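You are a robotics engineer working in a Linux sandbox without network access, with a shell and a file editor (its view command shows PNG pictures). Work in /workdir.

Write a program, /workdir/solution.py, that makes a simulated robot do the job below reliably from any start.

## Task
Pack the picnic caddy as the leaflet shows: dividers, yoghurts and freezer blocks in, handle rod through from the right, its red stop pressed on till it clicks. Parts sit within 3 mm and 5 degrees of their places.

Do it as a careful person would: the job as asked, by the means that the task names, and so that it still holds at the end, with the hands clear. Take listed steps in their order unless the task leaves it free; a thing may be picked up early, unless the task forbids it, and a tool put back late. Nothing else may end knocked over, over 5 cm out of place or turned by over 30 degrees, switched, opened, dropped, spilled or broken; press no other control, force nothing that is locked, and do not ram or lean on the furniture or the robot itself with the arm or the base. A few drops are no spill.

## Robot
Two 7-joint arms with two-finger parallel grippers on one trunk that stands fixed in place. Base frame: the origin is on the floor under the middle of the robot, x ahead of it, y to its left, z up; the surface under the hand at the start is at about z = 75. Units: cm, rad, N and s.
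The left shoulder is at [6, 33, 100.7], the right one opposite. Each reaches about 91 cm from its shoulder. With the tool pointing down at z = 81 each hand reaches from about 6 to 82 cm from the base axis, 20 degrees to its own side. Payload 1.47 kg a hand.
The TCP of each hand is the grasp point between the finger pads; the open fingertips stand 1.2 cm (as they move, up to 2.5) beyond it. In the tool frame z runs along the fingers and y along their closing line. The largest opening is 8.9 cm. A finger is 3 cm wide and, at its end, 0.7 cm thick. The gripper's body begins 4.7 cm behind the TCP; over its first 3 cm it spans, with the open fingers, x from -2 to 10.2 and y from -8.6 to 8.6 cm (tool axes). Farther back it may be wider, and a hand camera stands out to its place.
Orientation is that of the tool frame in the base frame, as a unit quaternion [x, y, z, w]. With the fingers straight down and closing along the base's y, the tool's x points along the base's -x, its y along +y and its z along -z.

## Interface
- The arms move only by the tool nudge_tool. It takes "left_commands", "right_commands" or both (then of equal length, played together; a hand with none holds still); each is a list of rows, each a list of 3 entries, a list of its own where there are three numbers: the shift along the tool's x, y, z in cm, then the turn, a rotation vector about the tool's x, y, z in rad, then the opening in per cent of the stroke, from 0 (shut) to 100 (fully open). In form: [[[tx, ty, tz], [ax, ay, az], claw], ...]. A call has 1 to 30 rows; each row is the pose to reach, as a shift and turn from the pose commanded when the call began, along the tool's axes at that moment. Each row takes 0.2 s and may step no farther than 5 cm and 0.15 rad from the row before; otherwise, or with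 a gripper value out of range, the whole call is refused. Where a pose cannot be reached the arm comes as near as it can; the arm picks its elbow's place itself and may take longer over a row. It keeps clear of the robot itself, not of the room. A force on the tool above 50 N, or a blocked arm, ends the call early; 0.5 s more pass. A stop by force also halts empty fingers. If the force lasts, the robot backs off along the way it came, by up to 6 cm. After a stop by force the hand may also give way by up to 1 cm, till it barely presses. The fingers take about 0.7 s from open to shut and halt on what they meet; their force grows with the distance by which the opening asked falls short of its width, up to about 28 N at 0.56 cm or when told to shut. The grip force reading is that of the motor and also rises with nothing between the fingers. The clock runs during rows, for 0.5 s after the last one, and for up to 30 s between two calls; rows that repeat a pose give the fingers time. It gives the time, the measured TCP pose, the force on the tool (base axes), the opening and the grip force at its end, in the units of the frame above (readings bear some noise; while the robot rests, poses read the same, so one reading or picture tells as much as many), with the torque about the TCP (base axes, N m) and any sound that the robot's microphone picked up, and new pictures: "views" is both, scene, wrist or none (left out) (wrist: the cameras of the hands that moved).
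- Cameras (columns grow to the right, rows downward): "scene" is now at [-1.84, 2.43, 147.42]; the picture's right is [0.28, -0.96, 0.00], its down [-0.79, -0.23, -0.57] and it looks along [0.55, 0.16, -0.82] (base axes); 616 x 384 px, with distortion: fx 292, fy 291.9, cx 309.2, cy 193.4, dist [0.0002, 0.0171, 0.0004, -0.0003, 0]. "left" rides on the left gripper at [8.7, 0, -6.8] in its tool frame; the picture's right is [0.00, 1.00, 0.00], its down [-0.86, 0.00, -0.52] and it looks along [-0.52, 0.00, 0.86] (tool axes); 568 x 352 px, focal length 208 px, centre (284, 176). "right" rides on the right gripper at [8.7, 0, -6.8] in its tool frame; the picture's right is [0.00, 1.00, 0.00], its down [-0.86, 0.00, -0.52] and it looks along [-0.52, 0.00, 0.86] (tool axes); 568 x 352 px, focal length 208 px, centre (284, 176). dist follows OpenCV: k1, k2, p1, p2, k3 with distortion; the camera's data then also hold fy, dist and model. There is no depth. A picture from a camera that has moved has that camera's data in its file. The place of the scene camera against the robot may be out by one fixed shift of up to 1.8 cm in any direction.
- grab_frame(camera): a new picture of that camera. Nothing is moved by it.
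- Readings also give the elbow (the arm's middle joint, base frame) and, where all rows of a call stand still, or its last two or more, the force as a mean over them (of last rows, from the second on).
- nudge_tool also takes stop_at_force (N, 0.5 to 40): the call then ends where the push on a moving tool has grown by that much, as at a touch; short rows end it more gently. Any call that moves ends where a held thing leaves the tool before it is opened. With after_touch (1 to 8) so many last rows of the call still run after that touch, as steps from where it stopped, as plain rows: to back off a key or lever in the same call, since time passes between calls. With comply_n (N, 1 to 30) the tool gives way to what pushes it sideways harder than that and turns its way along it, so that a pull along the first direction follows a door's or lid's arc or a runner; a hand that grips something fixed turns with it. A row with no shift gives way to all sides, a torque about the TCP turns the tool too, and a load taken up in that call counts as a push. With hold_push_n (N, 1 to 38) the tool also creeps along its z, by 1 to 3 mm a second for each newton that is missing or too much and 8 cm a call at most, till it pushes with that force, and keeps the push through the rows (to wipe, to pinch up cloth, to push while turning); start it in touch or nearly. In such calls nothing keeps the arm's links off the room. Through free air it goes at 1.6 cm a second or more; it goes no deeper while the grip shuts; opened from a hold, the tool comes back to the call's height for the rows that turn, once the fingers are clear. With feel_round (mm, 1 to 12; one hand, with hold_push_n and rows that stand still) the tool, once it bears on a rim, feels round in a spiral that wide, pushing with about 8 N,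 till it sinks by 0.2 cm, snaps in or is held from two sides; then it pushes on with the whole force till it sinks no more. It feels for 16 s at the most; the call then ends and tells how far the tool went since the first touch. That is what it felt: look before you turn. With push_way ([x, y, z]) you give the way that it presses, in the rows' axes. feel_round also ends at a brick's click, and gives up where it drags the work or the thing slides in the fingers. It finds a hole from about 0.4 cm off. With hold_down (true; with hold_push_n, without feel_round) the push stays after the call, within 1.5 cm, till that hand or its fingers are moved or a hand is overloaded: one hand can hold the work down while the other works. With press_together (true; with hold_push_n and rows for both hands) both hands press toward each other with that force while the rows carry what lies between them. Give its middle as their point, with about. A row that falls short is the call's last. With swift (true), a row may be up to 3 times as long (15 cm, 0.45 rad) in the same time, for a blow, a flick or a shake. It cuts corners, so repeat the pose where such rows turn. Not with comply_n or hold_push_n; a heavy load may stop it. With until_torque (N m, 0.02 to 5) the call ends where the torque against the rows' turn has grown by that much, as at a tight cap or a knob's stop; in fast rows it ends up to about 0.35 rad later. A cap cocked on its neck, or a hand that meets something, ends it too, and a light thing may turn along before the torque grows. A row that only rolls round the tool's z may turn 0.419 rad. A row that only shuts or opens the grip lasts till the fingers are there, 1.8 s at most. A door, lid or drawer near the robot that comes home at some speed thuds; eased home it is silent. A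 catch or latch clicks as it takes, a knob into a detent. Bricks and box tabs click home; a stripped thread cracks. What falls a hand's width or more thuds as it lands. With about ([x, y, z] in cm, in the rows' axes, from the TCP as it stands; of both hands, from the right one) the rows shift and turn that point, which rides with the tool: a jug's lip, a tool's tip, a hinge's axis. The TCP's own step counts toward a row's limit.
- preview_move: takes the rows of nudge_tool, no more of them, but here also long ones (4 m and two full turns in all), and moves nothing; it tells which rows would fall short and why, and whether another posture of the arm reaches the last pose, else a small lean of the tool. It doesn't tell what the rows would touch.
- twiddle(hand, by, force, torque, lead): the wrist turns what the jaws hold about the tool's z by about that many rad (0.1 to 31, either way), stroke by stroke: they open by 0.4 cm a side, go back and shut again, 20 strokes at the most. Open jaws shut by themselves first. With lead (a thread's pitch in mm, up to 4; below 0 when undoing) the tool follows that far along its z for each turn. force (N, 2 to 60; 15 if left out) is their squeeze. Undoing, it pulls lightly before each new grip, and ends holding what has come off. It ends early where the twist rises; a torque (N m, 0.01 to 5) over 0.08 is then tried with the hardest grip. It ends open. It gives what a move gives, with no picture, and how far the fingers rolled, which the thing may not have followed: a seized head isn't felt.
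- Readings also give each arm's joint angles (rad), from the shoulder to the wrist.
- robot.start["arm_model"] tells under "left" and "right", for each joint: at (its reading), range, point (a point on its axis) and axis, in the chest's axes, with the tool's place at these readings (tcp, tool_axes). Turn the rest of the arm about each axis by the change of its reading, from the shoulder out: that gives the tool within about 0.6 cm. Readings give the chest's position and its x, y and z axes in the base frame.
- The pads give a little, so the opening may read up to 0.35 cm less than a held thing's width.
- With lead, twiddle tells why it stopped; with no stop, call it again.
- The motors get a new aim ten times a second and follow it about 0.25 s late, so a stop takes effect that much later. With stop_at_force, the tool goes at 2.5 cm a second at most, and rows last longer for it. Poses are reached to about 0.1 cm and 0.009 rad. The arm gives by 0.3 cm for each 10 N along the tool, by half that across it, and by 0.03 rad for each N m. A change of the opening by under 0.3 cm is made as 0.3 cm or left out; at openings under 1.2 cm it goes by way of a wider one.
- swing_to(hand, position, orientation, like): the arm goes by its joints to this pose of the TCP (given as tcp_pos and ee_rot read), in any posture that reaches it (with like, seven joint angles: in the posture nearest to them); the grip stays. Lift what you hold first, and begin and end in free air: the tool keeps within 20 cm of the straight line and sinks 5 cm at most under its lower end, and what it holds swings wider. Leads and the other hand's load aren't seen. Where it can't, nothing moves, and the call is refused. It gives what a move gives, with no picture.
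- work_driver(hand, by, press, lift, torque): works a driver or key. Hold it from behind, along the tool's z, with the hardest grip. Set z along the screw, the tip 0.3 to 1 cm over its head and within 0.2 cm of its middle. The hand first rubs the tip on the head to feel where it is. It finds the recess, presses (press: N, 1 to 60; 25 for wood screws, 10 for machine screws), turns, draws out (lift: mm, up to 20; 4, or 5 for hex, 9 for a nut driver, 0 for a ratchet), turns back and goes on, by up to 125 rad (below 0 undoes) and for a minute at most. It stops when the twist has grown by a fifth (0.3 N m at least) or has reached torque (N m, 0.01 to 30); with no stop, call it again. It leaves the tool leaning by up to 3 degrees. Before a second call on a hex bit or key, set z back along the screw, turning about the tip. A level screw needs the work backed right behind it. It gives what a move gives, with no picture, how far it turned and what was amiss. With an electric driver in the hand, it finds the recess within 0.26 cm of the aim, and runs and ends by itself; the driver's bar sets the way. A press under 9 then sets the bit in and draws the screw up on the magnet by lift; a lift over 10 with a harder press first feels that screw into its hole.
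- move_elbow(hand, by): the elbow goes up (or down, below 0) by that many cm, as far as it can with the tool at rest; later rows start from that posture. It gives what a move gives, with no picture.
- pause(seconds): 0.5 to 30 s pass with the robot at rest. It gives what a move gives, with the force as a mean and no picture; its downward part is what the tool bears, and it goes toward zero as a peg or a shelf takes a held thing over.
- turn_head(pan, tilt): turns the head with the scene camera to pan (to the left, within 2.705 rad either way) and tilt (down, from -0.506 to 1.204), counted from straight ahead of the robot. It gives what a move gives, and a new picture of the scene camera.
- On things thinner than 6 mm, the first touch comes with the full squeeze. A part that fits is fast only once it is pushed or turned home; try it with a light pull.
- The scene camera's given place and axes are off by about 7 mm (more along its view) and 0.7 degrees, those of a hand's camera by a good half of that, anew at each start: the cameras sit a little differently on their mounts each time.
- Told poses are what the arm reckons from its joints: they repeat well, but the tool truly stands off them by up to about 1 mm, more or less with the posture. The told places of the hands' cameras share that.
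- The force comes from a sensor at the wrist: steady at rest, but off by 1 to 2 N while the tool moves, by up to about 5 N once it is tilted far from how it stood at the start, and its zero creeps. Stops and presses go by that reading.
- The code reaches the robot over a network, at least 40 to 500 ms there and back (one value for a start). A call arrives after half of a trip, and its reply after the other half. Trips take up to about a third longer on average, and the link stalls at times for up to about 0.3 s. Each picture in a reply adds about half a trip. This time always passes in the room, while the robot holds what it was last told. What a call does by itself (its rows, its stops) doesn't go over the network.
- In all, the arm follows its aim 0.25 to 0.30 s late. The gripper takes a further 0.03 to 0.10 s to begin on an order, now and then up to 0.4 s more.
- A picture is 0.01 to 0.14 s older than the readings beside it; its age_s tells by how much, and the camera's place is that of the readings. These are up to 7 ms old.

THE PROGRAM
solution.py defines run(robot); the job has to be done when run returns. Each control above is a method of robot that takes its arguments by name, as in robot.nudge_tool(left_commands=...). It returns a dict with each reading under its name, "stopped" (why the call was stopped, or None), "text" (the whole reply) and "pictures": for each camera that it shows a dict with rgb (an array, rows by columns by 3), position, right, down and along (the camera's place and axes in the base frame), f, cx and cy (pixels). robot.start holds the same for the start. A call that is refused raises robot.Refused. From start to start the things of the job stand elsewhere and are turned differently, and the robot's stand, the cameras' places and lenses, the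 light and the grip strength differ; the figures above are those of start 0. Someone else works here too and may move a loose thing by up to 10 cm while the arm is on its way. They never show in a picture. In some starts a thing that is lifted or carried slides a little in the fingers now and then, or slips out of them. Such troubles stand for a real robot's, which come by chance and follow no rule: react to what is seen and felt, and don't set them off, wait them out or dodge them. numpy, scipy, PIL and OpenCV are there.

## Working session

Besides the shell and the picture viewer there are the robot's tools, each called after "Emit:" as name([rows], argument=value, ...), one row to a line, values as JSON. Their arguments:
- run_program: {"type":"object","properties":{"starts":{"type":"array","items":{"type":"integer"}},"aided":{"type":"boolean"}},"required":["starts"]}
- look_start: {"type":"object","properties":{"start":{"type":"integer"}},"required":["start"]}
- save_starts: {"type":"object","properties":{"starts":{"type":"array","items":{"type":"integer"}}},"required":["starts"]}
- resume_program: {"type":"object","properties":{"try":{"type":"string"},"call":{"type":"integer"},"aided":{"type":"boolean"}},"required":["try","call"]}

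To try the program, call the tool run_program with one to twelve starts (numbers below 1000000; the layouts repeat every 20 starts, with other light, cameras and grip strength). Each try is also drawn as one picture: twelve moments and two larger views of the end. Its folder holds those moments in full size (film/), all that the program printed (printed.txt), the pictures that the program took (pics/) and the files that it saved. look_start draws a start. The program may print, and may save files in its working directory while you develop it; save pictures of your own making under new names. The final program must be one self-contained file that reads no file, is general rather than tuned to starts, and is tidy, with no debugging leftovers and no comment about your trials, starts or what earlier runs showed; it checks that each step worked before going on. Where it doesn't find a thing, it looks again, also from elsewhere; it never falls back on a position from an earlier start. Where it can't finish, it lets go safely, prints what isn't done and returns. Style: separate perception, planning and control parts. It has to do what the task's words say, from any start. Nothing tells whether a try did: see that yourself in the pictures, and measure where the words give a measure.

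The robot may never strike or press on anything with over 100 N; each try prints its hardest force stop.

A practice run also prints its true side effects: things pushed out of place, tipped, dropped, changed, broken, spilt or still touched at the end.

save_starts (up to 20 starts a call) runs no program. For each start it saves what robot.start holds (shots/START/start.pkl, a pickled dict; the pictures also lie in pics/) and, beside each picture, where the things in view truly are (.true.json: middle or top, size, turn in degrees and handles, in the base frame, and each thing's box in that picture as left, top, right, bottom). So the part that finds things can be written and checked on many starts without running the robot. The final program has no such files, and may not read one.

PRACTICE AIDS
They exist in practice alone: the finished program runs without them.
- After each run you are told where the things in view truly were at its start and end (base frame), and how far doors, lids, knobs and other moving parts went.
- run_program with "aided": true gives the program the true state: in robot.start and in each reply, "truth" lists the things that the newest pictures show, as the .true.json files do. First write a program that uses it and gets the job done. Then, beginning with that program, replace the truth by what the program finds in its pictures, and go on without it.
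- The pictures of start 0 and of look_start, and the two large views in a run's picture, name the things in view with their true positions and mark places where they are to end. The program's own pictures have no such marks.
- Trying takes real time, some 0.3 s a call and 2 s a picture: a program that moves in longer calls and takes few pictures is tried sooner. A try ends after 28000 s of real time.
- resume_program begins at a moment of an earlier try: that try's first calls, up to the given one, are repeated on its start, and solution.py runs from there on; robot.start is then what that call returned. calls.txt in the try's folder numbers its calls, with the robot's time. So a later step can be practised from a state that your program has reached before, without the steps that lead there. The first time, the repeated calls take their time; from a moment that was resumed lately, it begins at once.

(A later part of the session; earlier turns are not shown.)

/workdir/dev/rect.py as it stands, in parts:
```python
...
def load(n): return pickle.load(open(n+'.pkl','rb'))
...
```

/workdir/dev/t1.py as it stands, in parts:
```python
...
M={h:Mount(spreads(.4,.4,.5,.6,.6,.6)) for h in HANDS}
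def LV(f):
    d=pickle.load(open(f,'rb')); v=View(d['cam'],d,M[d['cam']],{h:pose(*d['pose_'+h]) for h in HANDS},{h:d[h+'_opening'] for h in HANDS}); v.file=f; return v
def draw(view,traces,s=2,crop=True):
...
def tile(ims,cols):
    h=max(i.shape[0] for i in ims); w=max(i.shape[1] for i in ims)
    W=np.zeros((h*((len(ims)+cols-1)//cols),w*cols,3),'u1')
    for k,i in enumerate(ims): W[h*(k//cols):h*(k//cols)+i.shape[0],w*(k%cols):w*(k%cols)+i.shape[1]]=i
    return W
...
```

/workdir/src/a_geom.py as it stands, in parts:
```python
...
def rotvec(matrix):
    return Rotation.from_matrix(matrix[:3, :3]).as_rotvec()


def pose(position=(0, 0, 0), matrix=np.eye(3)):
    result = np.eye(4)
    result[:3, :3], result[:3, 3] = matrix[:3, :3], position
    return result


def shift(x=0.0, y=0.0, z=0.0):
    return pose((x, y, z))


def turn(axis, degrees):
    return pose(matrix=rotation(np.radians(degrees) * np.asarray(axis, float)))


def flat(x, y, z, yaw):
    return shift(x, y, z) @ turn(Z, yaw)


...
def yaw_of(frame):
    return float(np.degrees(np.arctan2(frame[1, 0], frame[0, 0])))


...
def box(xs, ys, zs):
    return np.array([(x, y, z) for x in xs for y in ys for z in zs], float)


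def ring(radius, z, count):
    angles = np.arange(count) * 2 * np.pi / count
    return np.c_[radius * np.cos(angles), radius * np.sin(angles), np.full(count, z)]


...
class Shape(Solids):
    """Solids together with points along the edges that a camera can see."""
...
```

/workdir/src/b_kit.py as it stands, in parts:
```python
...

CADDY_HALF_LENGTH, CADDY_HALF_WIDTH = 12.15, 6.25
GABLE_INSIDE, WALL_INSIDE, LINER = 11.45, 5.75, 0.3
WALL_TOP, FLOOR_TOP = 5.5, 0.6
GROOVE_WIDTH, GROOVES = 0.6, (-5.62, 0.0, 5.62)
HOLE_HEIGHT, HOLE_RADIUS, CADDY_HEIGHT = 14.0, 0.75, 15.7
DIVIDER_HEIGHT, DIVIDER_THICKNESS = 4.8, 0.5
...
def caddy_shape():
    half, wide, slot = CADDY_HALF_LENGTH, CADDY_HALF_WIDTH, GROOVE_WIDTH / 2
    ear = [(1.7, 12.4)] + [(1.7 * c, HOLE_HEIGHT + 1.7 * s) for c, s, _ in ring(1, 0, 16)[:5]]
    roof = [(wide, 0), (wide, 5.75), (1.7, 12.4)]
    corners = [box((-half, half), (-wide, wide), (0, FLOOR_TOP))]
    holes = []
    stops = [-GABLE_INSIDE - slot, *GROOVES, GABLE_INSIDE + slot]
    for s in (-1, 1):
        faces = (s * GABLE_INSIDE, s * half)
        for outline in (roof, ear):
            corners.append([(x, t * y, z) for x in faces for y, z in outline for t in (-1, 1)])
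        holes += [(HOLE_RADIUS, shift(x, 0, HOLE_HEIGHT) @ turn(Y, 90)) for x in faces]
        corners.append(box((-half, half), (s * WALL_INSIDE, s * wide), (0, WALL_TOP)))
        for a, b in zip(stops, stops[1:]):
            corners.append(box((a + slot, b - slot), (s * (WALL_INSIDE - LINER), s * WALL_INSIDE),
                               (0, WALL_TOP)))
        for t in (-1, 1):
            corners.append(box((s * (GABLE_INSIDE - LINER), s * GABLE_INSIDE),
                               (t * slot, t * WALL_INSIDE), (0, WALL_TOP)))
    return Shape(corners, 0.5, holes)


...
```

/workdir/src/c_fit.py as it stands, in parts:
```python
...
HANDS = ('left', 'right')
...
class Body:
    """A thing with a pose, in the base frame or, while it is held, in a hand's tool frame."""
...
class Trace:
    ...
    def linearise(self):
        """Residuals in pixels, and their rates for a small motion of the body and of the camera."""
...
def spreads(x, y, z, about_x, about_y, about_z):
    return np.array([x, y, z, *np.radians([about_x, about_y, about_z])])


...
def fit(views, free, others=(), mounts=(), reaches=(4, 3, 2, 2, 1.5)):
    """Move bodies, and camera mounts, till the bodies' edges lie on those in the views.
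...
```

View /workdir/m0.png

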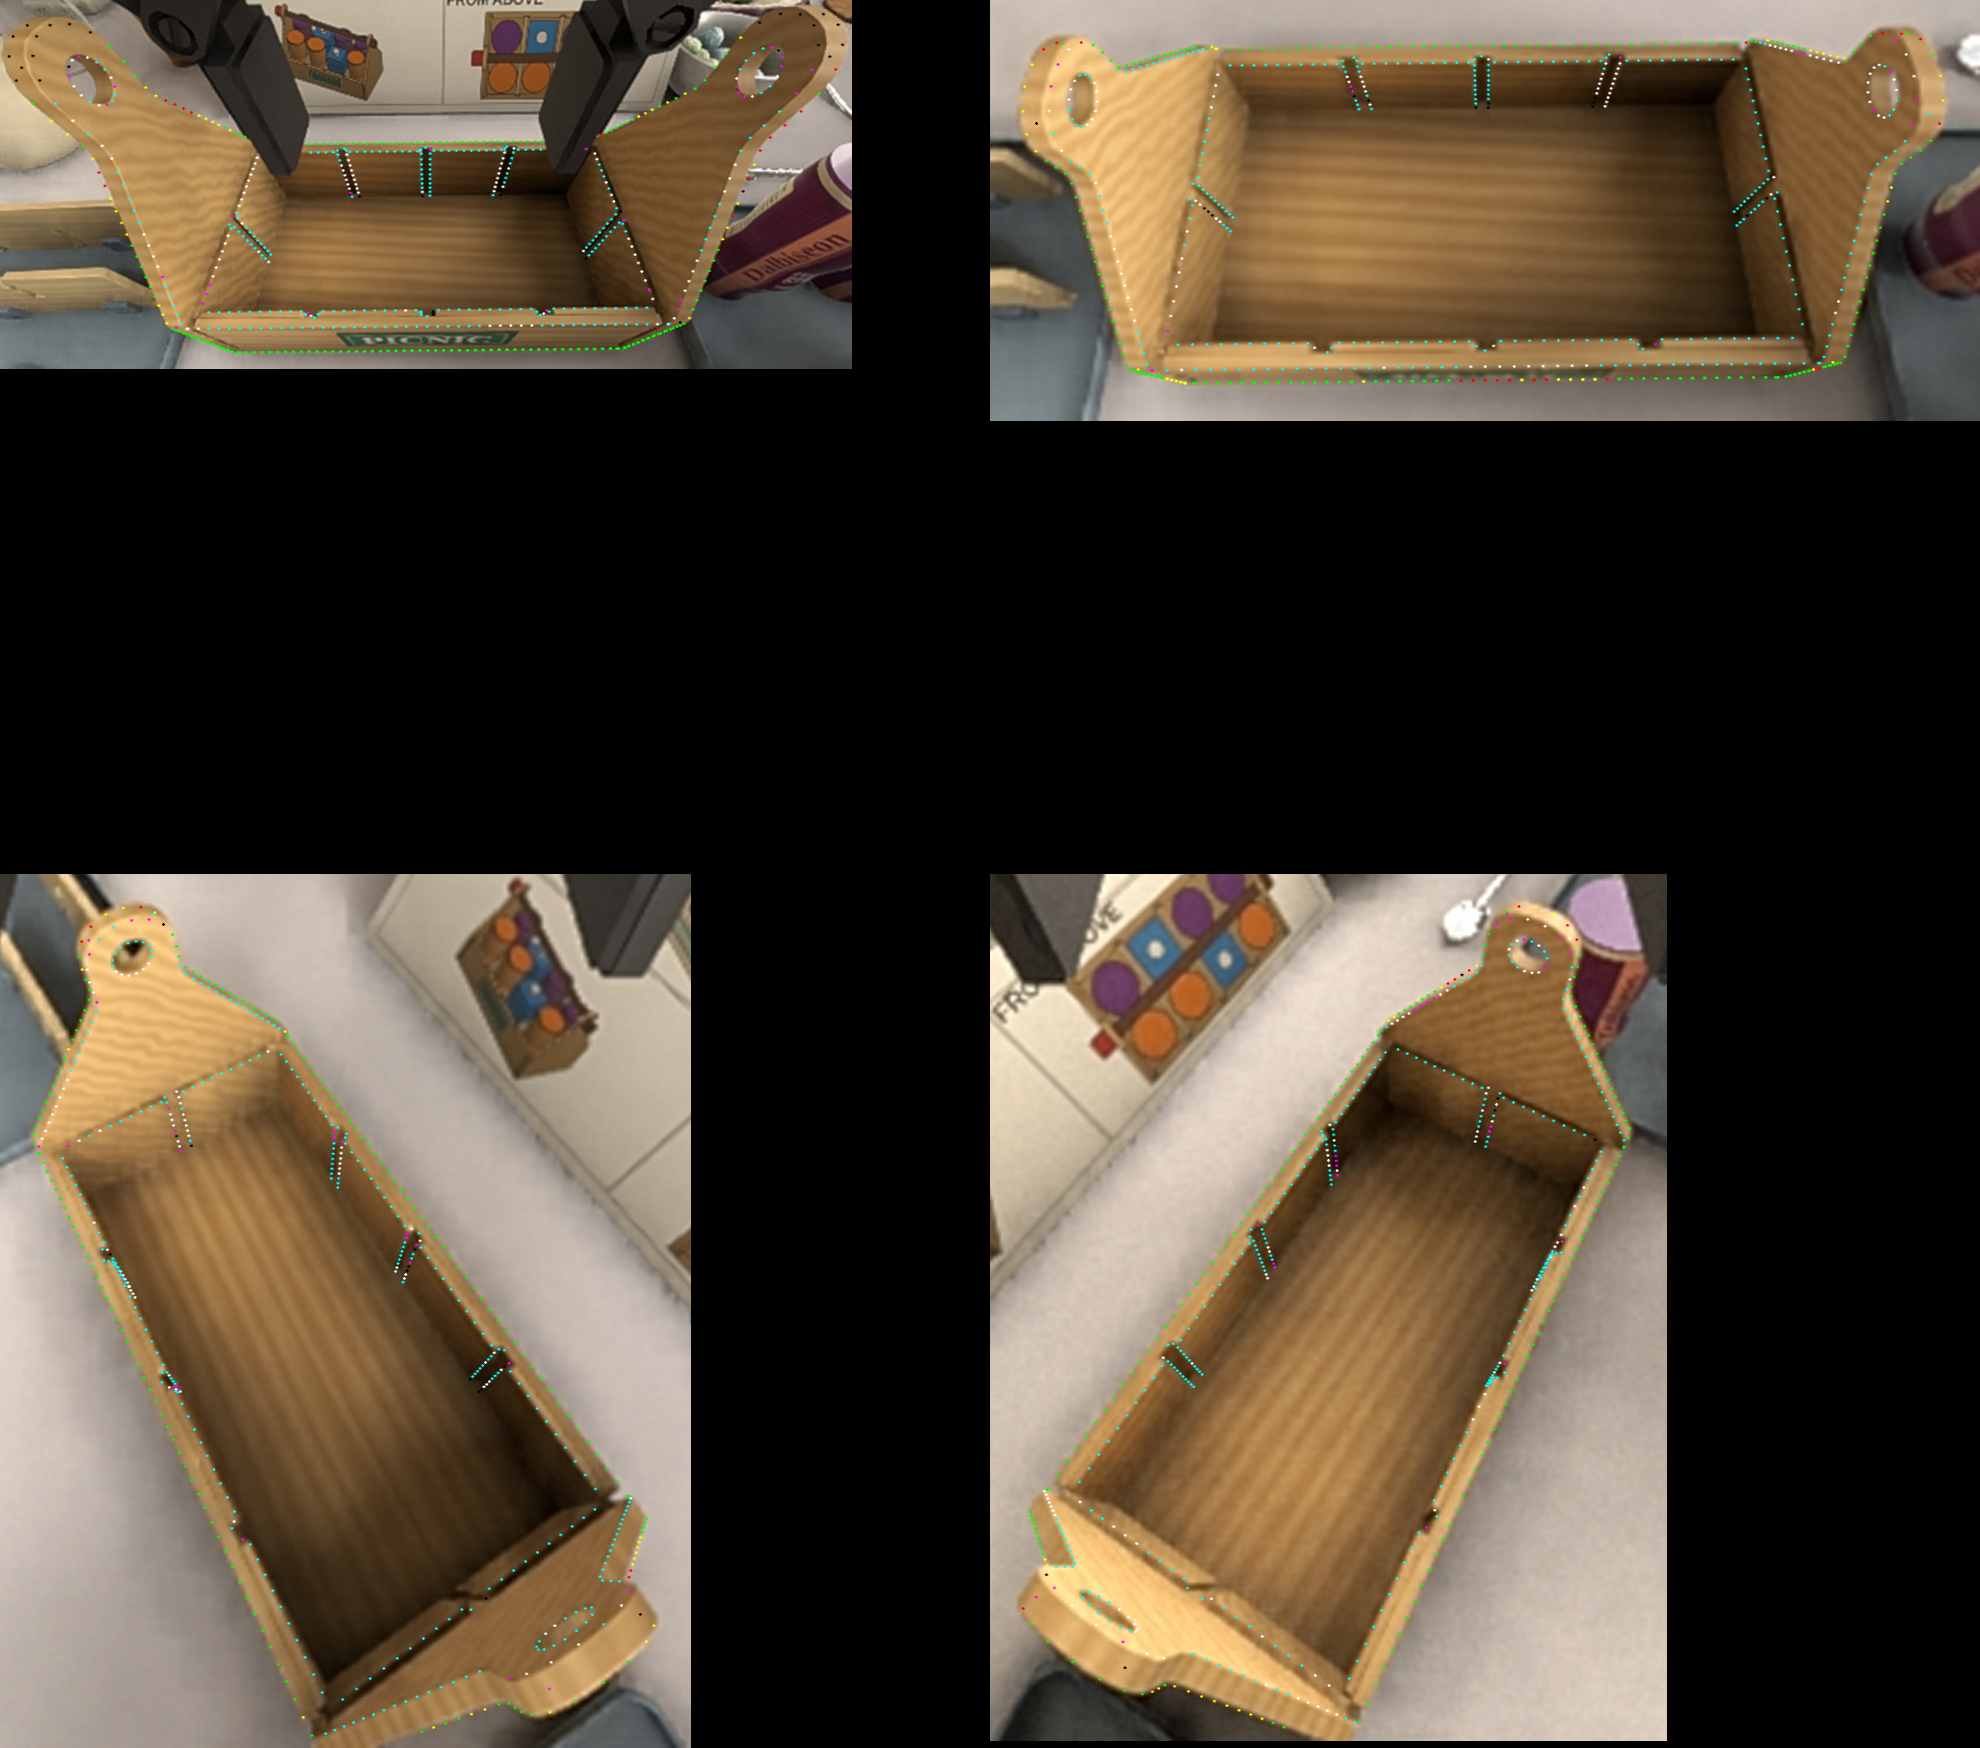

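```bash
cd /workdir/dev; cat > t2.py <<'E'
from t1 import *
import t1
P=dict(half=12.15,wide=6.25,gi=11.45,wi=5.75,lin=.3,elin=.3,top=5.5,ltop=5.5,slot=.3,g=5.62,hh=14.0,hr=.75,er=1.7,eh=14.05,ny=1.7,nz=12.4,rz=5.75,gw=6.25)
def shp(P):
    half,wide,slot=P['half'],P['wide'],P['slot']
    ear=[(P['er'],11)]+[(P['er']*c,P['eh']+P['er']*s) for c,s,_ in ring(1,0,24)[:7]]
    roof=[(P['gw'],0),(P['gw'],P['rz']),(1.7,P['nz'])]
    corners=[box((-half,half),(-wide,wide),(0,.6))]; holes=[]
    stops=[-P['gi']-slot,-P['g'],0,P['g'],P['gi']+slot]
    for s in(-1,1):
        faces=(s*P['gi'],s*half)
        for o in(roof,ear): corners.append([(x,t*y,z) for x in faces for y,z in o for t in(-1,1)])
        holes+=[(P['hr'],shift(x,0,P['hh'])@turn(Y,90)) for x in faces]
        corners.append(box((-half,half),(s*P['wi'],s*wide),(0,P['top'])))
        for a,b in zip(stops,stops[1:]): corners.append(box((a+slot,b-slot),(s*(P['wi']-P['lin']),s*P['wi']),(0,P['ltop'])))
        for t in(-1,1): corners.append(box((s*(P['gi']-P['elin']),s*P['gi']),(t*slot,t*P['wi']),(0,P['ltop'])))
    return Shape(corners,.3,holes)
V=[LV(f) for f in sorted(glob.glob('/workdir/runs/005_start14/[lrk]?.pkl'))]
c=Body('caddy',flat(39.8,7.1,75,-90)); c.shape=shp(P)
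from scipy.spatial import cKDTree
for it in range(5):
    c.shape=shp(P); c.pose[2,3]=75
    tr=fit(V,{c:spreads(1,1,.001,.01,.01,5)},mounts=list(M.values()),reaches=(8,6,4,3,2) if it==0 else (4,3) if it<3 else (2,2))
    base=c.shape; tree=cKDTree(base.points); keys=[k for k in P if k not in('ny','wi')]
    D=[]
    for k in keys:
        Q=dict(P); Q[k]+=.004; s2=shp(Q); t2=cKDTree(s2.points)
        dd,ii=t2.query(base.points); d=(s2.points[ii]-base.points)/.004; d[dd>.01]=0; D.append(d)
    D=np.array(D); A=[];b=[]
    for t in tr:
        r,jb,_=t.linearise(); ii=tree.query(t.points)[1]
        w=np.sqrt(t.strength/(1+(r/(1.5 if it<3 else .6))**2))
        A.append(np.einsum('knj,nj->nk',D[:,ii],jb[:,:3])*w[:,None]); b.append(r*w)
    A=np.vstack(A); b=np.concatenate(b)
    x=np.linalg.solve(A.T@A+np.eye(len(keys))*100,A.T@b)
    for k,v in zip(keys,x): P[k]+=v
    print(round(b.std(),3),{k:round(float(v),3) for k,v in P.items()},c.pose[:3,3],yaw_of(c.pose))
for h in HANDS: print(h,M[h].error[:3,3],rotvec(M[h].error))
pickle.dump({h:M[h].error for h in HANDS},open('m14.pkl','wb'))
cv2.imwrite('../m0.png',tile([draw(v,tr,s) for v,s in ((V[2],2.2),(V[6],3.5))],2))
E
python3 t2.py
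```

```text
0.382 {'half': 12.135, 'wide': 6.243, 'gi': 11.477, 'wi': 5.75, 'lin': 0.303, 'elin': 0.306, 'top': 5.487, 'ltop': 5.513, 'slot': 0.298, 'g': 5.654, 'hh': 14.042, 'hr': 0.735, 'er': 1.714, 'eh': 14.102, 'ny': 1.7, 'nz': 12.315, 'rz': 5.815, 'gw': 6.242} [39.845  7.117 75.   ] -89.74011334348931
0.528 {'half': 12.13, 'wide': 6.238, 'gi': 11.484, 'wi': 5.75, 'lin': 0.296, 'elin': 0.276, 'top': 5.49, 'ltop': 5.468, 'slot': 0.297, 'g': 5.669, 'hh': 14.046, 'hr': 0.736, 'er': 1.726, 'eh': 14.114, 'ny': 1.7, 'nz': 12.299, 'rz': 5.837, 'gw': 6.238} [39.845  7.118 75.   ] -89.74326249606077
0.526 {'half': 12.13, 'wide': 6.245, 'gi': 11.486, 'wi': 5.75, 'lin': 0.3, 'elin': 0.281, 'top': 5.432, 'ltop': 5.5, 'slot': 0.296, 'g': 5.67, 'hh': 14.046, 'hr': 0.736, 'er': 1.734, 'eh': 14.109, 'ny': 1.7, 'nz': 12.294, 'rz': 5.841, 'gw': 6.236} [39.847  7.117 75.   ] -89.74908738647576
0.27 {'half': 12.134, 'wide': 6.243, 'gi': 11.489, 'wi': 5.75, 'lin': 0.304, 'elin': 0.289, 'top': 5.463, 'ltop': 5.485, 'slot': 0.3, 'g': 5.675, 'hh': 14.038, 'hr': 0.738, 'er': 1.73, 'eh': 14.116, 'ny': 1.7, 'nz': 12.28, 'rz': 5.831, 'gw': 6.239} [39.848  7.123 75.   ] -89.73127612391409
0.265 {'half': 12.137, 'wide': 6.241, 'gi': 11.492, 'wi': 5.75, 'lin': 0.305, 'elin': 0.293, 'top': 5.474, 'ltop': 5.48, 'slot': 0.301, 'g': 5.678, 'hh': 14.033, 'hr': 0.739, 'er': 1.729, 'eh': 14.118, 'ny': 1.7, 'nz': 12.273, 'rz': 5.832, 'gw': 6.235} [39.847  7.124 75.   ] -89.7329300476116
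left [-0.169 -0.004 -0.429] [0.    0.006 0.008]
right [-0.217 -0.202 -0.816] [-0.008 -0.002 -0.002]
```

View /workdir/m0.png

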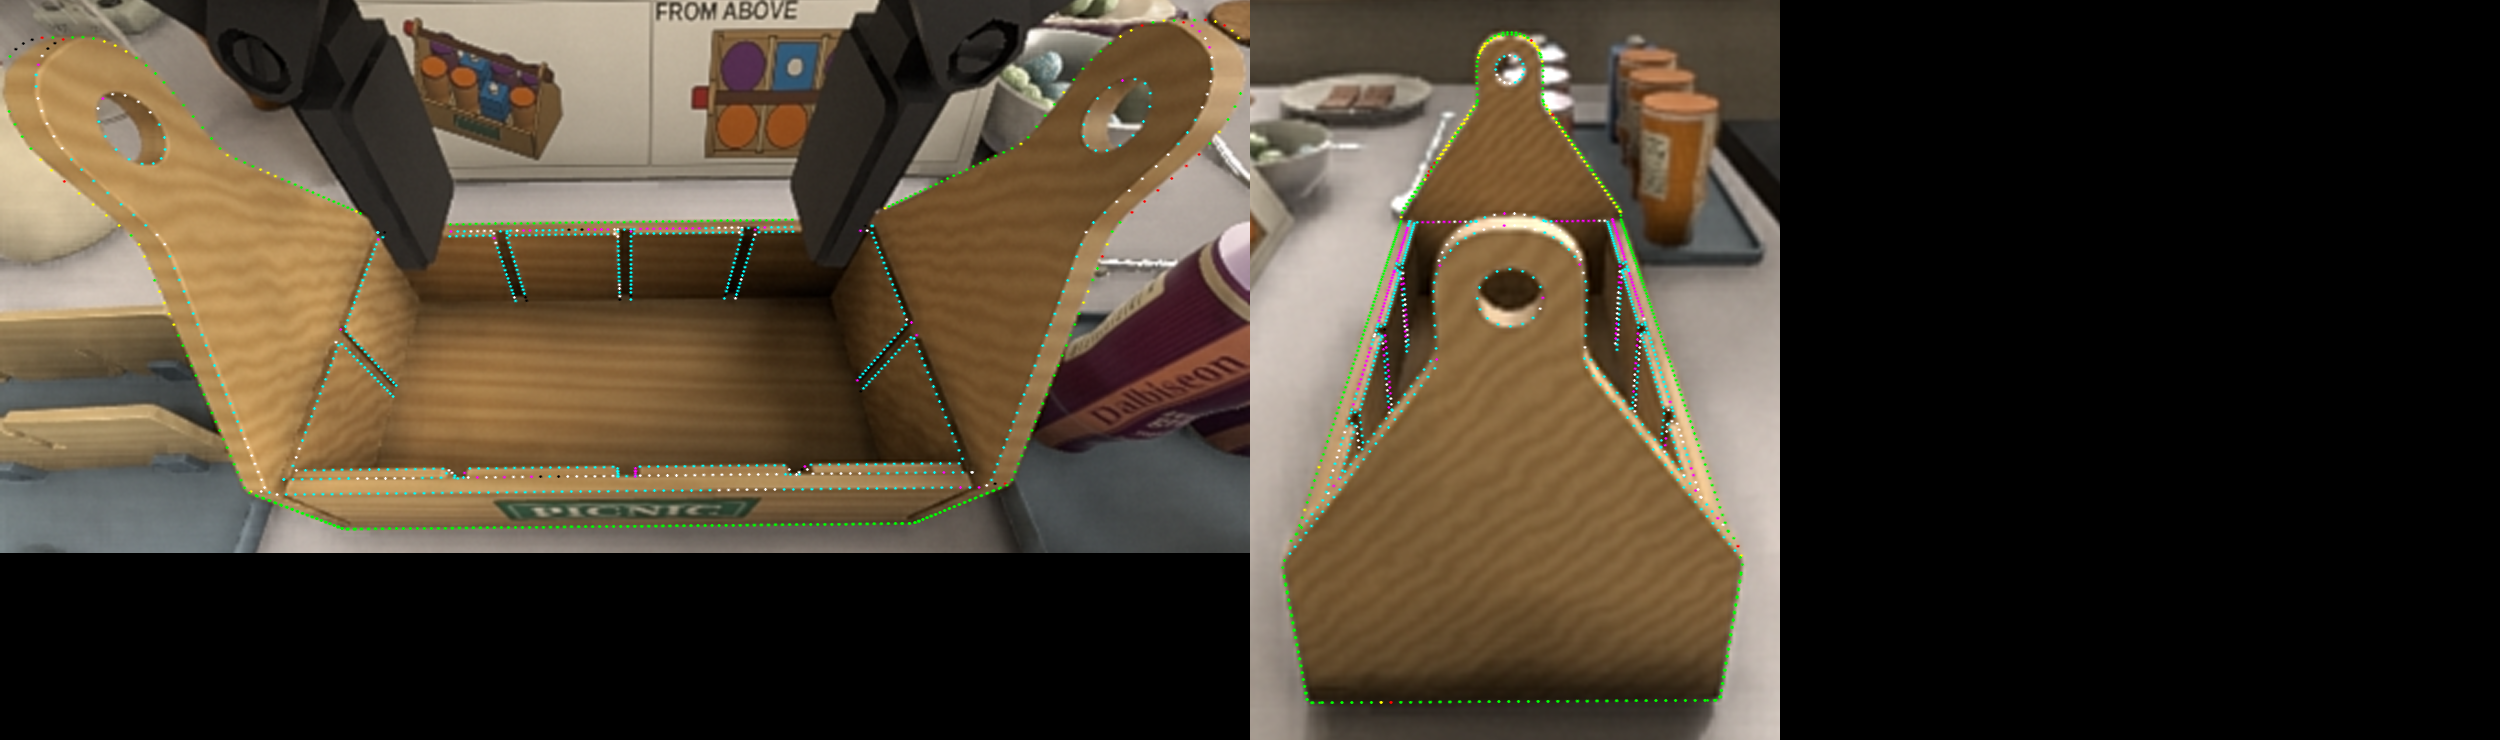

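```bash
cd /workdir; python3 - <<'E'
import re
p='src/b_kit.py'; s=open(p).read()
s=s.replace("CADDY_HALF_LENGTH, CADDY_HALF_WIDTH = 12.15, 6.25","CADDY_HALF_LENGTH, CADDY_HALF_WIDTH = 12.14, 6.24")
s=s.replace("GABLE_INSIDE, WALL_INSIDE, LINER = 11.45, 5.75, 0.3","GABLE_INSIDE, WALL_INSIDE, LINER = 11.49, 5.75, 0.3")
s=s.replace("WALL_TOP, FLOOR_TOP = 5.5, 0.6","WALL_TOP, FLOOR_TOP = 5.48, 0.6")
s=s.replace("(-5.62, 0.0, 5.62)","(-5.68, 0.0, 5.68)").replace("14.0, 0.75, 15.7","14.04, 0.74, 15.8")
s=s.replace("ear = [(1.7, 12.4)] + [(1.7 * c, HOLE_HEIGHT + 1.7 * s) for c, s, _ in ring(1, 0, 16)[:5]]","ear = [(1.72, 11.0)] + [(1.72 * c, CADDY_HEIGHT - 1.72 * (1 - s)) for c, s, _ in ring(1, 0, 24)[:7]]")
s=s.replace("[(wide, 0), (wide, 5.75), (1.7, 12.4)]","[(wide, 0), (wide, 5.83), (1.7, 12.28)]")
open(p,'w').write(s)
E
cat > dev/reach.py <<'E'
import json,numpy as np
for s in range(20):
    T=json.load(open(f'/workdir/shots/{s}/pics/000_scene.true.json'))['things']
    g=lambda w:np.array([t['centre'][:2] for t in T if w in t['name']])
    c=g('picnic')[0]; items=np.vstack([g('yog'),g('freezer')]); rt=items.mean(0); lt=g('long')[0]-[8,0]
    mid=(rt[1]+15+lt[1]-15)/2
    d=lambda p,y:np.hypot(p[0]-6,p[1]-y)
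    cells=[(c[0]+b,mid+a) for b in(2.84,-2.84) for a in(8.52,2.84,-2.84,-8.52)]
    print(s,'caddy',c,'rel',np.round(c[0]-rt[0],1),np.round(c[1]-mid,1),'gap',round(lt[1]-rt[1]-30,1),'R->cells',[round(d(p,-33)) for p in cells],'L->cells max',round(max(d(p,33) for p in cells)),'L->blocks',[round(d(p,33)) for p in g('freezer')],'L->yog',sorted(round(d(p,33)) for p in g('yog')))
E
python3 dev/reach.py; python3 - <<'E'
import pickle,glob,json
for f in sorted(glob.glob('/workdir/runs/005_start14/*.pkl')):
    d=pickle.load(open(f,'rb'))
    for t in d['truth'] or []:
        if not any(w in t['name'] for w in('yoghurt','divider','freezer','picnic','rod','stop')): print(t['name'],t['centre'],t['size'])
E
```

```text
0 caddy [45.5 18. ] rel 6.8 -1.1 gap 33.7 R->cells [74, 69, 65, 61, 71, 66, 61, 57] L->cells max 48 L->blocks [68, 64] L->yog [44, 50, 50, 56, 57, 62]
1 caddy [46.4 20.5] rel 8.1 1.2 gap 30.8 R->cells [75, 70, 66, 62, 71, 67, 62, 58] L->cells max 49 L->blocks [67, 62] L->yog [43, 49, 49, 55, 55, 61]
2 caddy [60.6  9.9] rel 6.9 0.6 gap 33.8 R->cells [77, 73, 70, 67, 73, 69, 65, 62] L->cells max 66 L->blocks [85, 80] L->yog [61, 67, 68, 73, 74, 79]
3 caddy [52.6 18.5] rel 8.7 1.0 gap 32.2 R->cells [77, 73, 69, 65, 73, 69, 65, 61] L->cells max 55 L->blocks [72, 67] L->yog [48, 54, 55, 60, 60, 66]
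4 caddy [58.8 16.9] rel 4.3 -6.6 gap 37.0 R->cells [86, 81, 77, 73, 82, 78, 73, 69] L->cells max 58 L->blocks [76, 70] L->yog [54, 59, 62, 64, 66, 71]
5 caddy [49.  0.] rel 10.7 -0.1 gap 31.1 R->cells [62, 58, 55, 52, 58, 54, 50, 47] L->cells max 62 L->blocks [83, 80] L->yog [59, 63, 66, 70, 73, 77]
6 caddy [55.7  1.1] rel 12.5 1.6 gap 32.7 R->cells [67, 63, 60, 58, 62, 59, 55, 53] L->cells max 67 L->blocks [87, 83] L->yog [63, 67, 69, 74, 76, 80]
7 caddy [59.6 10.9] rel 10.7 0.3 gap 30.7 R->cells [77, 73, 70, 66, 73, 69, 65, 62] L->cells max 64 L->blocks [80, 75] L->yog [56, 62, 63, 68, 68, 74]
8 caddy [45.2 11.1] rel 6.7 1.6 gap 33.0 R->cells [66, 62, 58, 54, 63, 58, 54, 50] L->cells max 53 L->blocks [76, 72] L->yog [52, 57, 58, 63, 65, 69]
9 caddy [53.8 19.8] rel 9.6 0.1 gap 30.4 R->cells [79, 75, 71, 67, 76, 71, 67, 63] L->cells max 55 L->blocks [70, 64] L->yog [46, 52, 54, 58, 58, 64]
10 caddy [49.6  0.4] rel 6.3 -0.7 gap 35.6 R->cells [63, 59, 56, 53, 59, 55, 51, 48] L->cells max 62 L->blocks [87, 83] L->yog [62, 67, 69, 74, 76, 80]
11 caddy [51.6 26.6] rel 8.7 3.2 gap 36.8 R->cells [81, 77, 72, 68, 78, 73, 69, 64] L->cells max 52 L->blocks [68, 63] L->yog [45, 51, 53, 57, 57, 63]
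12 caddy [55.   8.4] rel 11.9 1.8 gap 34.0 R->cells [71, 67, 64, 60, 67, 63, 59, 56] L->cells max 62 L->blocks [81, 77] L->yog [57, 62, 64, 68, 70, 75]
13 caddy [53.   5.1] rel 9.6 -0.3 gap 31.4 R->cells [68, 65, 61, 58, 64, 60, 57, 53] L->cells max 62 L->blocks [81, 77] L->yog [57, 63, 63, 69, 70, 75]
14 caddy [39.8  7.1] rel 6.5 0.2 gap 31.7 R->cells [61, 56, 52, 48, 57, 53, 48, 44] L->cells max 50 L->blocks [75, 72] L->yog [51, 56, 58, 62, 65, 69]
15 caddy [59.4 10.6] rel 4.9 -1.2 gap 33.5 R->cells [77, 74, 70, 67, 73, 69, 66, 62] L->cells max 64 L->blocks [83, 78] L->yog [60, 66, 67, 72, 72, 78]
16 caddy [40.9 15.4] rel 7.8 0.0 gap 33.0 R->cells [68, 64, 59, 55, 65, 60, 56, 51] L->cells max 46 L->blocks [68, 65] L->yog [44, 49, 51, 55, 58, 62]
17 caddy [48.2  6. ] rel 9.0 -0.3 gap 31.8 R->cells [66, 62, 58, 55, 62, 58, 54, 50] L->cells max 57 L->blocks [79, 75] L->yog [54, 60, 61, 66, 68, 72]
18 caddy [55.8 15.1] rel 7.8 -1.2 gap 33.4 R->cells [78, 74, 70, 67, 74, 70, 66, 62] L->cells max 58 L->blocks [76, 70] L->yog [53, 58, 60, 64, 65, 70]
19 caddy [49.5  5.1] rel 7.0 -0.1 gap 37.2 R->cells [66, 62, 58, 55, 62, 58, 54, 50] L->cells max 59 L->blocks [84, 79] L->yog [59, 65, 66, 71, 72, 77]
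left caddy tray [32.9, 37.4, 75.9] [30.0, 21.0, 1.9]
left caddy tray [32.9, 37.4, 75.9] [30.0, 21.0, 1.9]
left caddy tray [32.9, 37.4, 75.9] [30.0, 21.0, 1.9]
left caddy tray [32.9, 37.4, 75.9] [30.0, 21.0, 1.9]
caddy leaflet [65.5, 5.5, 88.3] [42.0, 19.3, 26.5]
caddy leaflet [65.5, 5.5, 88.3] [42.0, 19.3, 26.5]
caddy leaflet [65.5, 5.5, 88.3] [42.0, 19.3, 26.5]
left caddy tray [32.9, 37.4, 75.9] [30.0, 21.0, 1.9]
left caddy tray [32.9, 37.4, 75.9] [30.0, 21.0, 1.9]
caddy leaflet [65.5, 5.5, 88.3] [42.0, 19.3, 26.5]
left caddy tray [32.9, 37.4, 75.9] [30.0, 21.0, 1.9]
caddy leaflet [65.5, 5.5, 88.3] [42.0, 19.3, 26.5]
caddy leaflet [65.5, 5.5, 88.3] [42.0, 19.3, 26.5]
caddy leaflet [65.5, 5.5, 88.3] [42.0, 19.3, 26.5]
caddy leaflet [65.5, 5.5, 88.3] [42.0, 19.3, 26.5]
caddy leaflet [65.5, 5.5, 88.3] [42.0, 19.3, 26.5]
caddy leaflet [65.5, 5.5, 88.3] [42.0, 19.3, 26.5]
caddy leaflet [65.5, 5.5, 88.3] [42.0, 19.3, 26.5]
caddy leaflet [65.5, 5.5, 88.3] [42.0, 19.3, 26.5]
caddy leaflet [65.5, 5.5, 88.3] [42.0, 19.3, 26.5]
mug [52.0, 44.5, 79.7] [11.6, 7.8, 9.5]
caddy leaflet [65.5, 5.5, 88.3] [42.0, 19.3, 26.5]
mug [52.0, 44.5, 79.7] [11.6, 7.8, 9.5]
right caddy tray [33.2, -23.9, 75.6] [30.0, 21.0, 1.2]
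right caddy tray [33.2, -23.9, 75.6] [30.0, 21.0, 1.2]
bar spoon [47.5, -31.0, 75.4] [29.0, 2.4, 0.7]
bar spoon [47.5, -31.0, 75.4] [29.0, 2.4, 0.7]
right caddy tray [33.2, -23.9, 75.6] [30.0, 21.0, 1.2]
```

```bash
cd /workdir; ls; ls dev src runs; cat src/a_geom.py
```

```text
dev
m0.png
m1.png
m2.png
pics
runs
shots
solution.py
src
start0
summ.py
dev:
ba.py
he_left14.npy
he_right14.npy
lib0.py
m14.pkl
meas.py
mont.py
reach.py
rect.py
t1.py
t2.py

runs:
002_start14
003_start14
004_start14
005_start14
006_start16

src:
a_geom.py
b_kit.py
c_fit.py
import cv2
import numpy as np
from scipy.spatial import ConvexHull
from scipy.spatial.transform import Rotation

# Lengths are in cm and angles in degrees, unless a name or a docstring says otherwise.
# A pose is a 4 x 4 matrix.

# ======================================================================================
# Geometry
# ======================================================================================

X, Y, Z = np.eye(3)


def unit(v):
    v = np.asarray(v, float)
    return v / np.maximum(np.linalg.norm(v, axis=-1, keepdims=True), 1e-12)


def rotation(vector):
    return Rotation.from_rotvec(np.array(vector, float)).as_matrix()


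def rotvec(matrix):
    return Rotation.from_matrix(matrix[:3, :3]).as_rotvec()


def pose(position=(0, 0, 0), matrix=np.eye(3)):
    result = np.eye(4)
    result[:3, :3], result[:3, 3] = matrix[:3, :3], position
    return result


def shift(x=0.0, y=0.0, z=0.0):
    return pose((x, y, z))


def turn(axis, degrees):
    return pose(matrix=rotation(np.radians(degrees) * np.asarray(axis, float)))


def flat(x, y, z, yaw):
    return shift(x, y, z) @ turn(Z, yaw)


def inverse(frame):
    return pose(-frame[:3, :3].T @ frame[:3, 3], frame[:3, :3].T)


def apply(frame, points):
    return np.asarray(points, float) @ frame[:3, :3].T + frame[:3, 3]


def moved(frame, offset):
    """The frame shifted along the base's axes."""
    return pose(frame[:3, 3] + offset, frame)


def yaw_of(frame):
    return float(np.degrees(np.arctan2(frame[1, 0], frame[0, 0])))


def wrap(angle, period=360.0):
    return (angle + period / 2) % period - period / 2


def angle_between(a, b):
    return float(np.degrees(np.arccos(np.clip(unit(a) @ unit(b), -1, 1))))


def gap(a, b):
    """Distance and angle between two poses."""
    return (float(np.linalg.norm(a[:3, 3] - b[:3, 3])),
            float(np.degrees(np.linalg.norm(rotvec(inverse(a) @ b)))))


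def box(xs, ys, zs):
    return np.array([(x, y, z) for x in xs for y in ys for z in zs], float)


def ring(radius, z, count):
    angles = np.arange(count) * 2 * np.pi / count
    return np.c_[radius * np.cos(angles), radius * np.sin(angles), np.full(count, z)]


class Solids:
    """A union of convex solids, each given by its corners."""

    def __init__(self, corners):
        self.corners = [np.asarray(c, float) for c in corners]
        hulls = [np.unique(ConvexHull(c).equations.round(5), axis=0) for c in self.corners]
        self.planes = np.tile([0.0, 0, 0, -1], (len(hulls), max(map(len, hulls)), 1))
        for row, hull in zip(self.planes, hulls):
            row[:len(hull)] = hull
        self.normals = self.planes[..., :3].reshape(-1, 3).T.astype('f4')

    def depth(self, points):
        """Roughly the signed distance of each point from the surface, below 0 inside."""
        heights = (points @ self.normals).reshape(len(points), *self.planes.shape[:2])
        return (heights + self.planes[..., 3]).max(2).min(1)

    def blocks(self, eye, points, margin=0.08):
        """Whether the line from the eye to each point passes through a solid."""
        rays = (points - eye).astype('f4')
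        rate = (rays @ self.normals).reshape(len(points), *self.planes.shape[:2])
        rate[rate == 0] = 1e-9
        crossing = -(self.planes[..., :3] @ eye + self.planes[..., 3]).astype('f4') / rate
        enter = np.where(rate < 0, crossing, 0).max(2)
        leave = np.where(rate > 0, crossing, 1).min(2)
        length = np.linalg.norm(rays, axis=1)[:, None]
        return ((np.minimum(leave, 1) - np.maximum(enter, 0)) * length > margin).any(1)


class Shape(Solids):
    """Solids together with points along the edges that a camera can see."""

    def __init__(self, corners, spacing=0.4, rims=(), profile=None):
        super().__init__(corners)
        self.profile, self.spacing = profile, spacing
        found = [] if profile is not None else [self._sharp_edges()]
        for radius, frame in rims:
            circle = ring(radius, 0, max(16, int(2 * np.pi * radius / spacing)))
            found.append((apply(frame, circle), unit(np.cross(Z, circle)) @ frame[:3, :3].T))
        self.points, self.tangents = (np.vstack(part) for part in zip(*found))
        everything = np.vstack(self.corners)
        self.low, self.high = everything.min(0), everything.max(0)

    def _sharp_edges(self):
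        points, tangents = [], []
        for corners in self.corners:
            hull = ConvexHull(corners)
            for face, neighbours in enumerate(hull.neighbors):
                for other in neighbours[neighbours > face]:
                    if hull.equations[face, :3] @ hull.equations[other, :3] < 0.999:
                        a, b = corners[np.intersect1d(hull.simplices[face], hull.simplices[other])]
                        count = max(1, round(np.linalg.norm(b - a) / self.spacing))
                        points.append(a + np.outer((np.arange(count) + 0.5) / count, b - a))
                        tangents.append(np.tile(unit(b - a), (count, 1)))
        points, tangents = np.vstack(points), np.vstack(tangents)
        across = unit(np.cross(tangents, [0.31, 0.57, 0.76]))
        filled = np.mean([self.depth(points + 0.02 * (c * across + s * np.cross(tangents, across))) < 0
                          for c, s, _ in ring(1, 0, 20)], axis=0)
        return points[filled < 0.42], tangents[filled < 0.42]

    def edges(self, eye):
        """Edge points and their tangents, with the outline of a round shape seen from the eye."""
        points, tangents = [self.points], [self.tangents]
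        profile = self.profile or []
        for (r0, z0), (r1, z1) in zip(profile, profile[1:]):
            if z1 - z0 < 0.3:
                continue
            cosine = (r0 + (r1 - r0) / (z1 - z0) * (eye[2] - z0)) / max(np.hypot(*eye[:2]), 1e-6)
            if abs(cosine) >= 1:
                continue
            count = max(1, round((z1 - z0) / self.spacing))
            for side in (-1, 1):
                angle = np.arctan2(eye[1], eye[0]) + side * np.arccos(cosine)
                out = np.array([np.cos(angle), np.sin(angle), 0])
                a, b = r0 * out + z0 * Z, r1 * out + z1 * Z
                points.append(a + np.outer((np.arange(count) + 0.5) / count, b - a))
                tangents.append(np.tile(unit(b - a), (count, 1)))
        return np.vstack(points), np.vstack(tangents)


def turned_shape(profile, rims, spacing):
    """A shape that is round about its z axis, from (radius, height) pairs."""
    slices = [np.vstack([ring(r0, z0, 16), ring(r1, z1, 16)])
              for (r0, z0), (r1, z1) in zip(profile, profile[1:]) if z1 > z0]
    circles = [(profile[i][0], shift(z=profile[i][1])) for i in rims]
    return Shape(slices, spacing, circles, profile)
```

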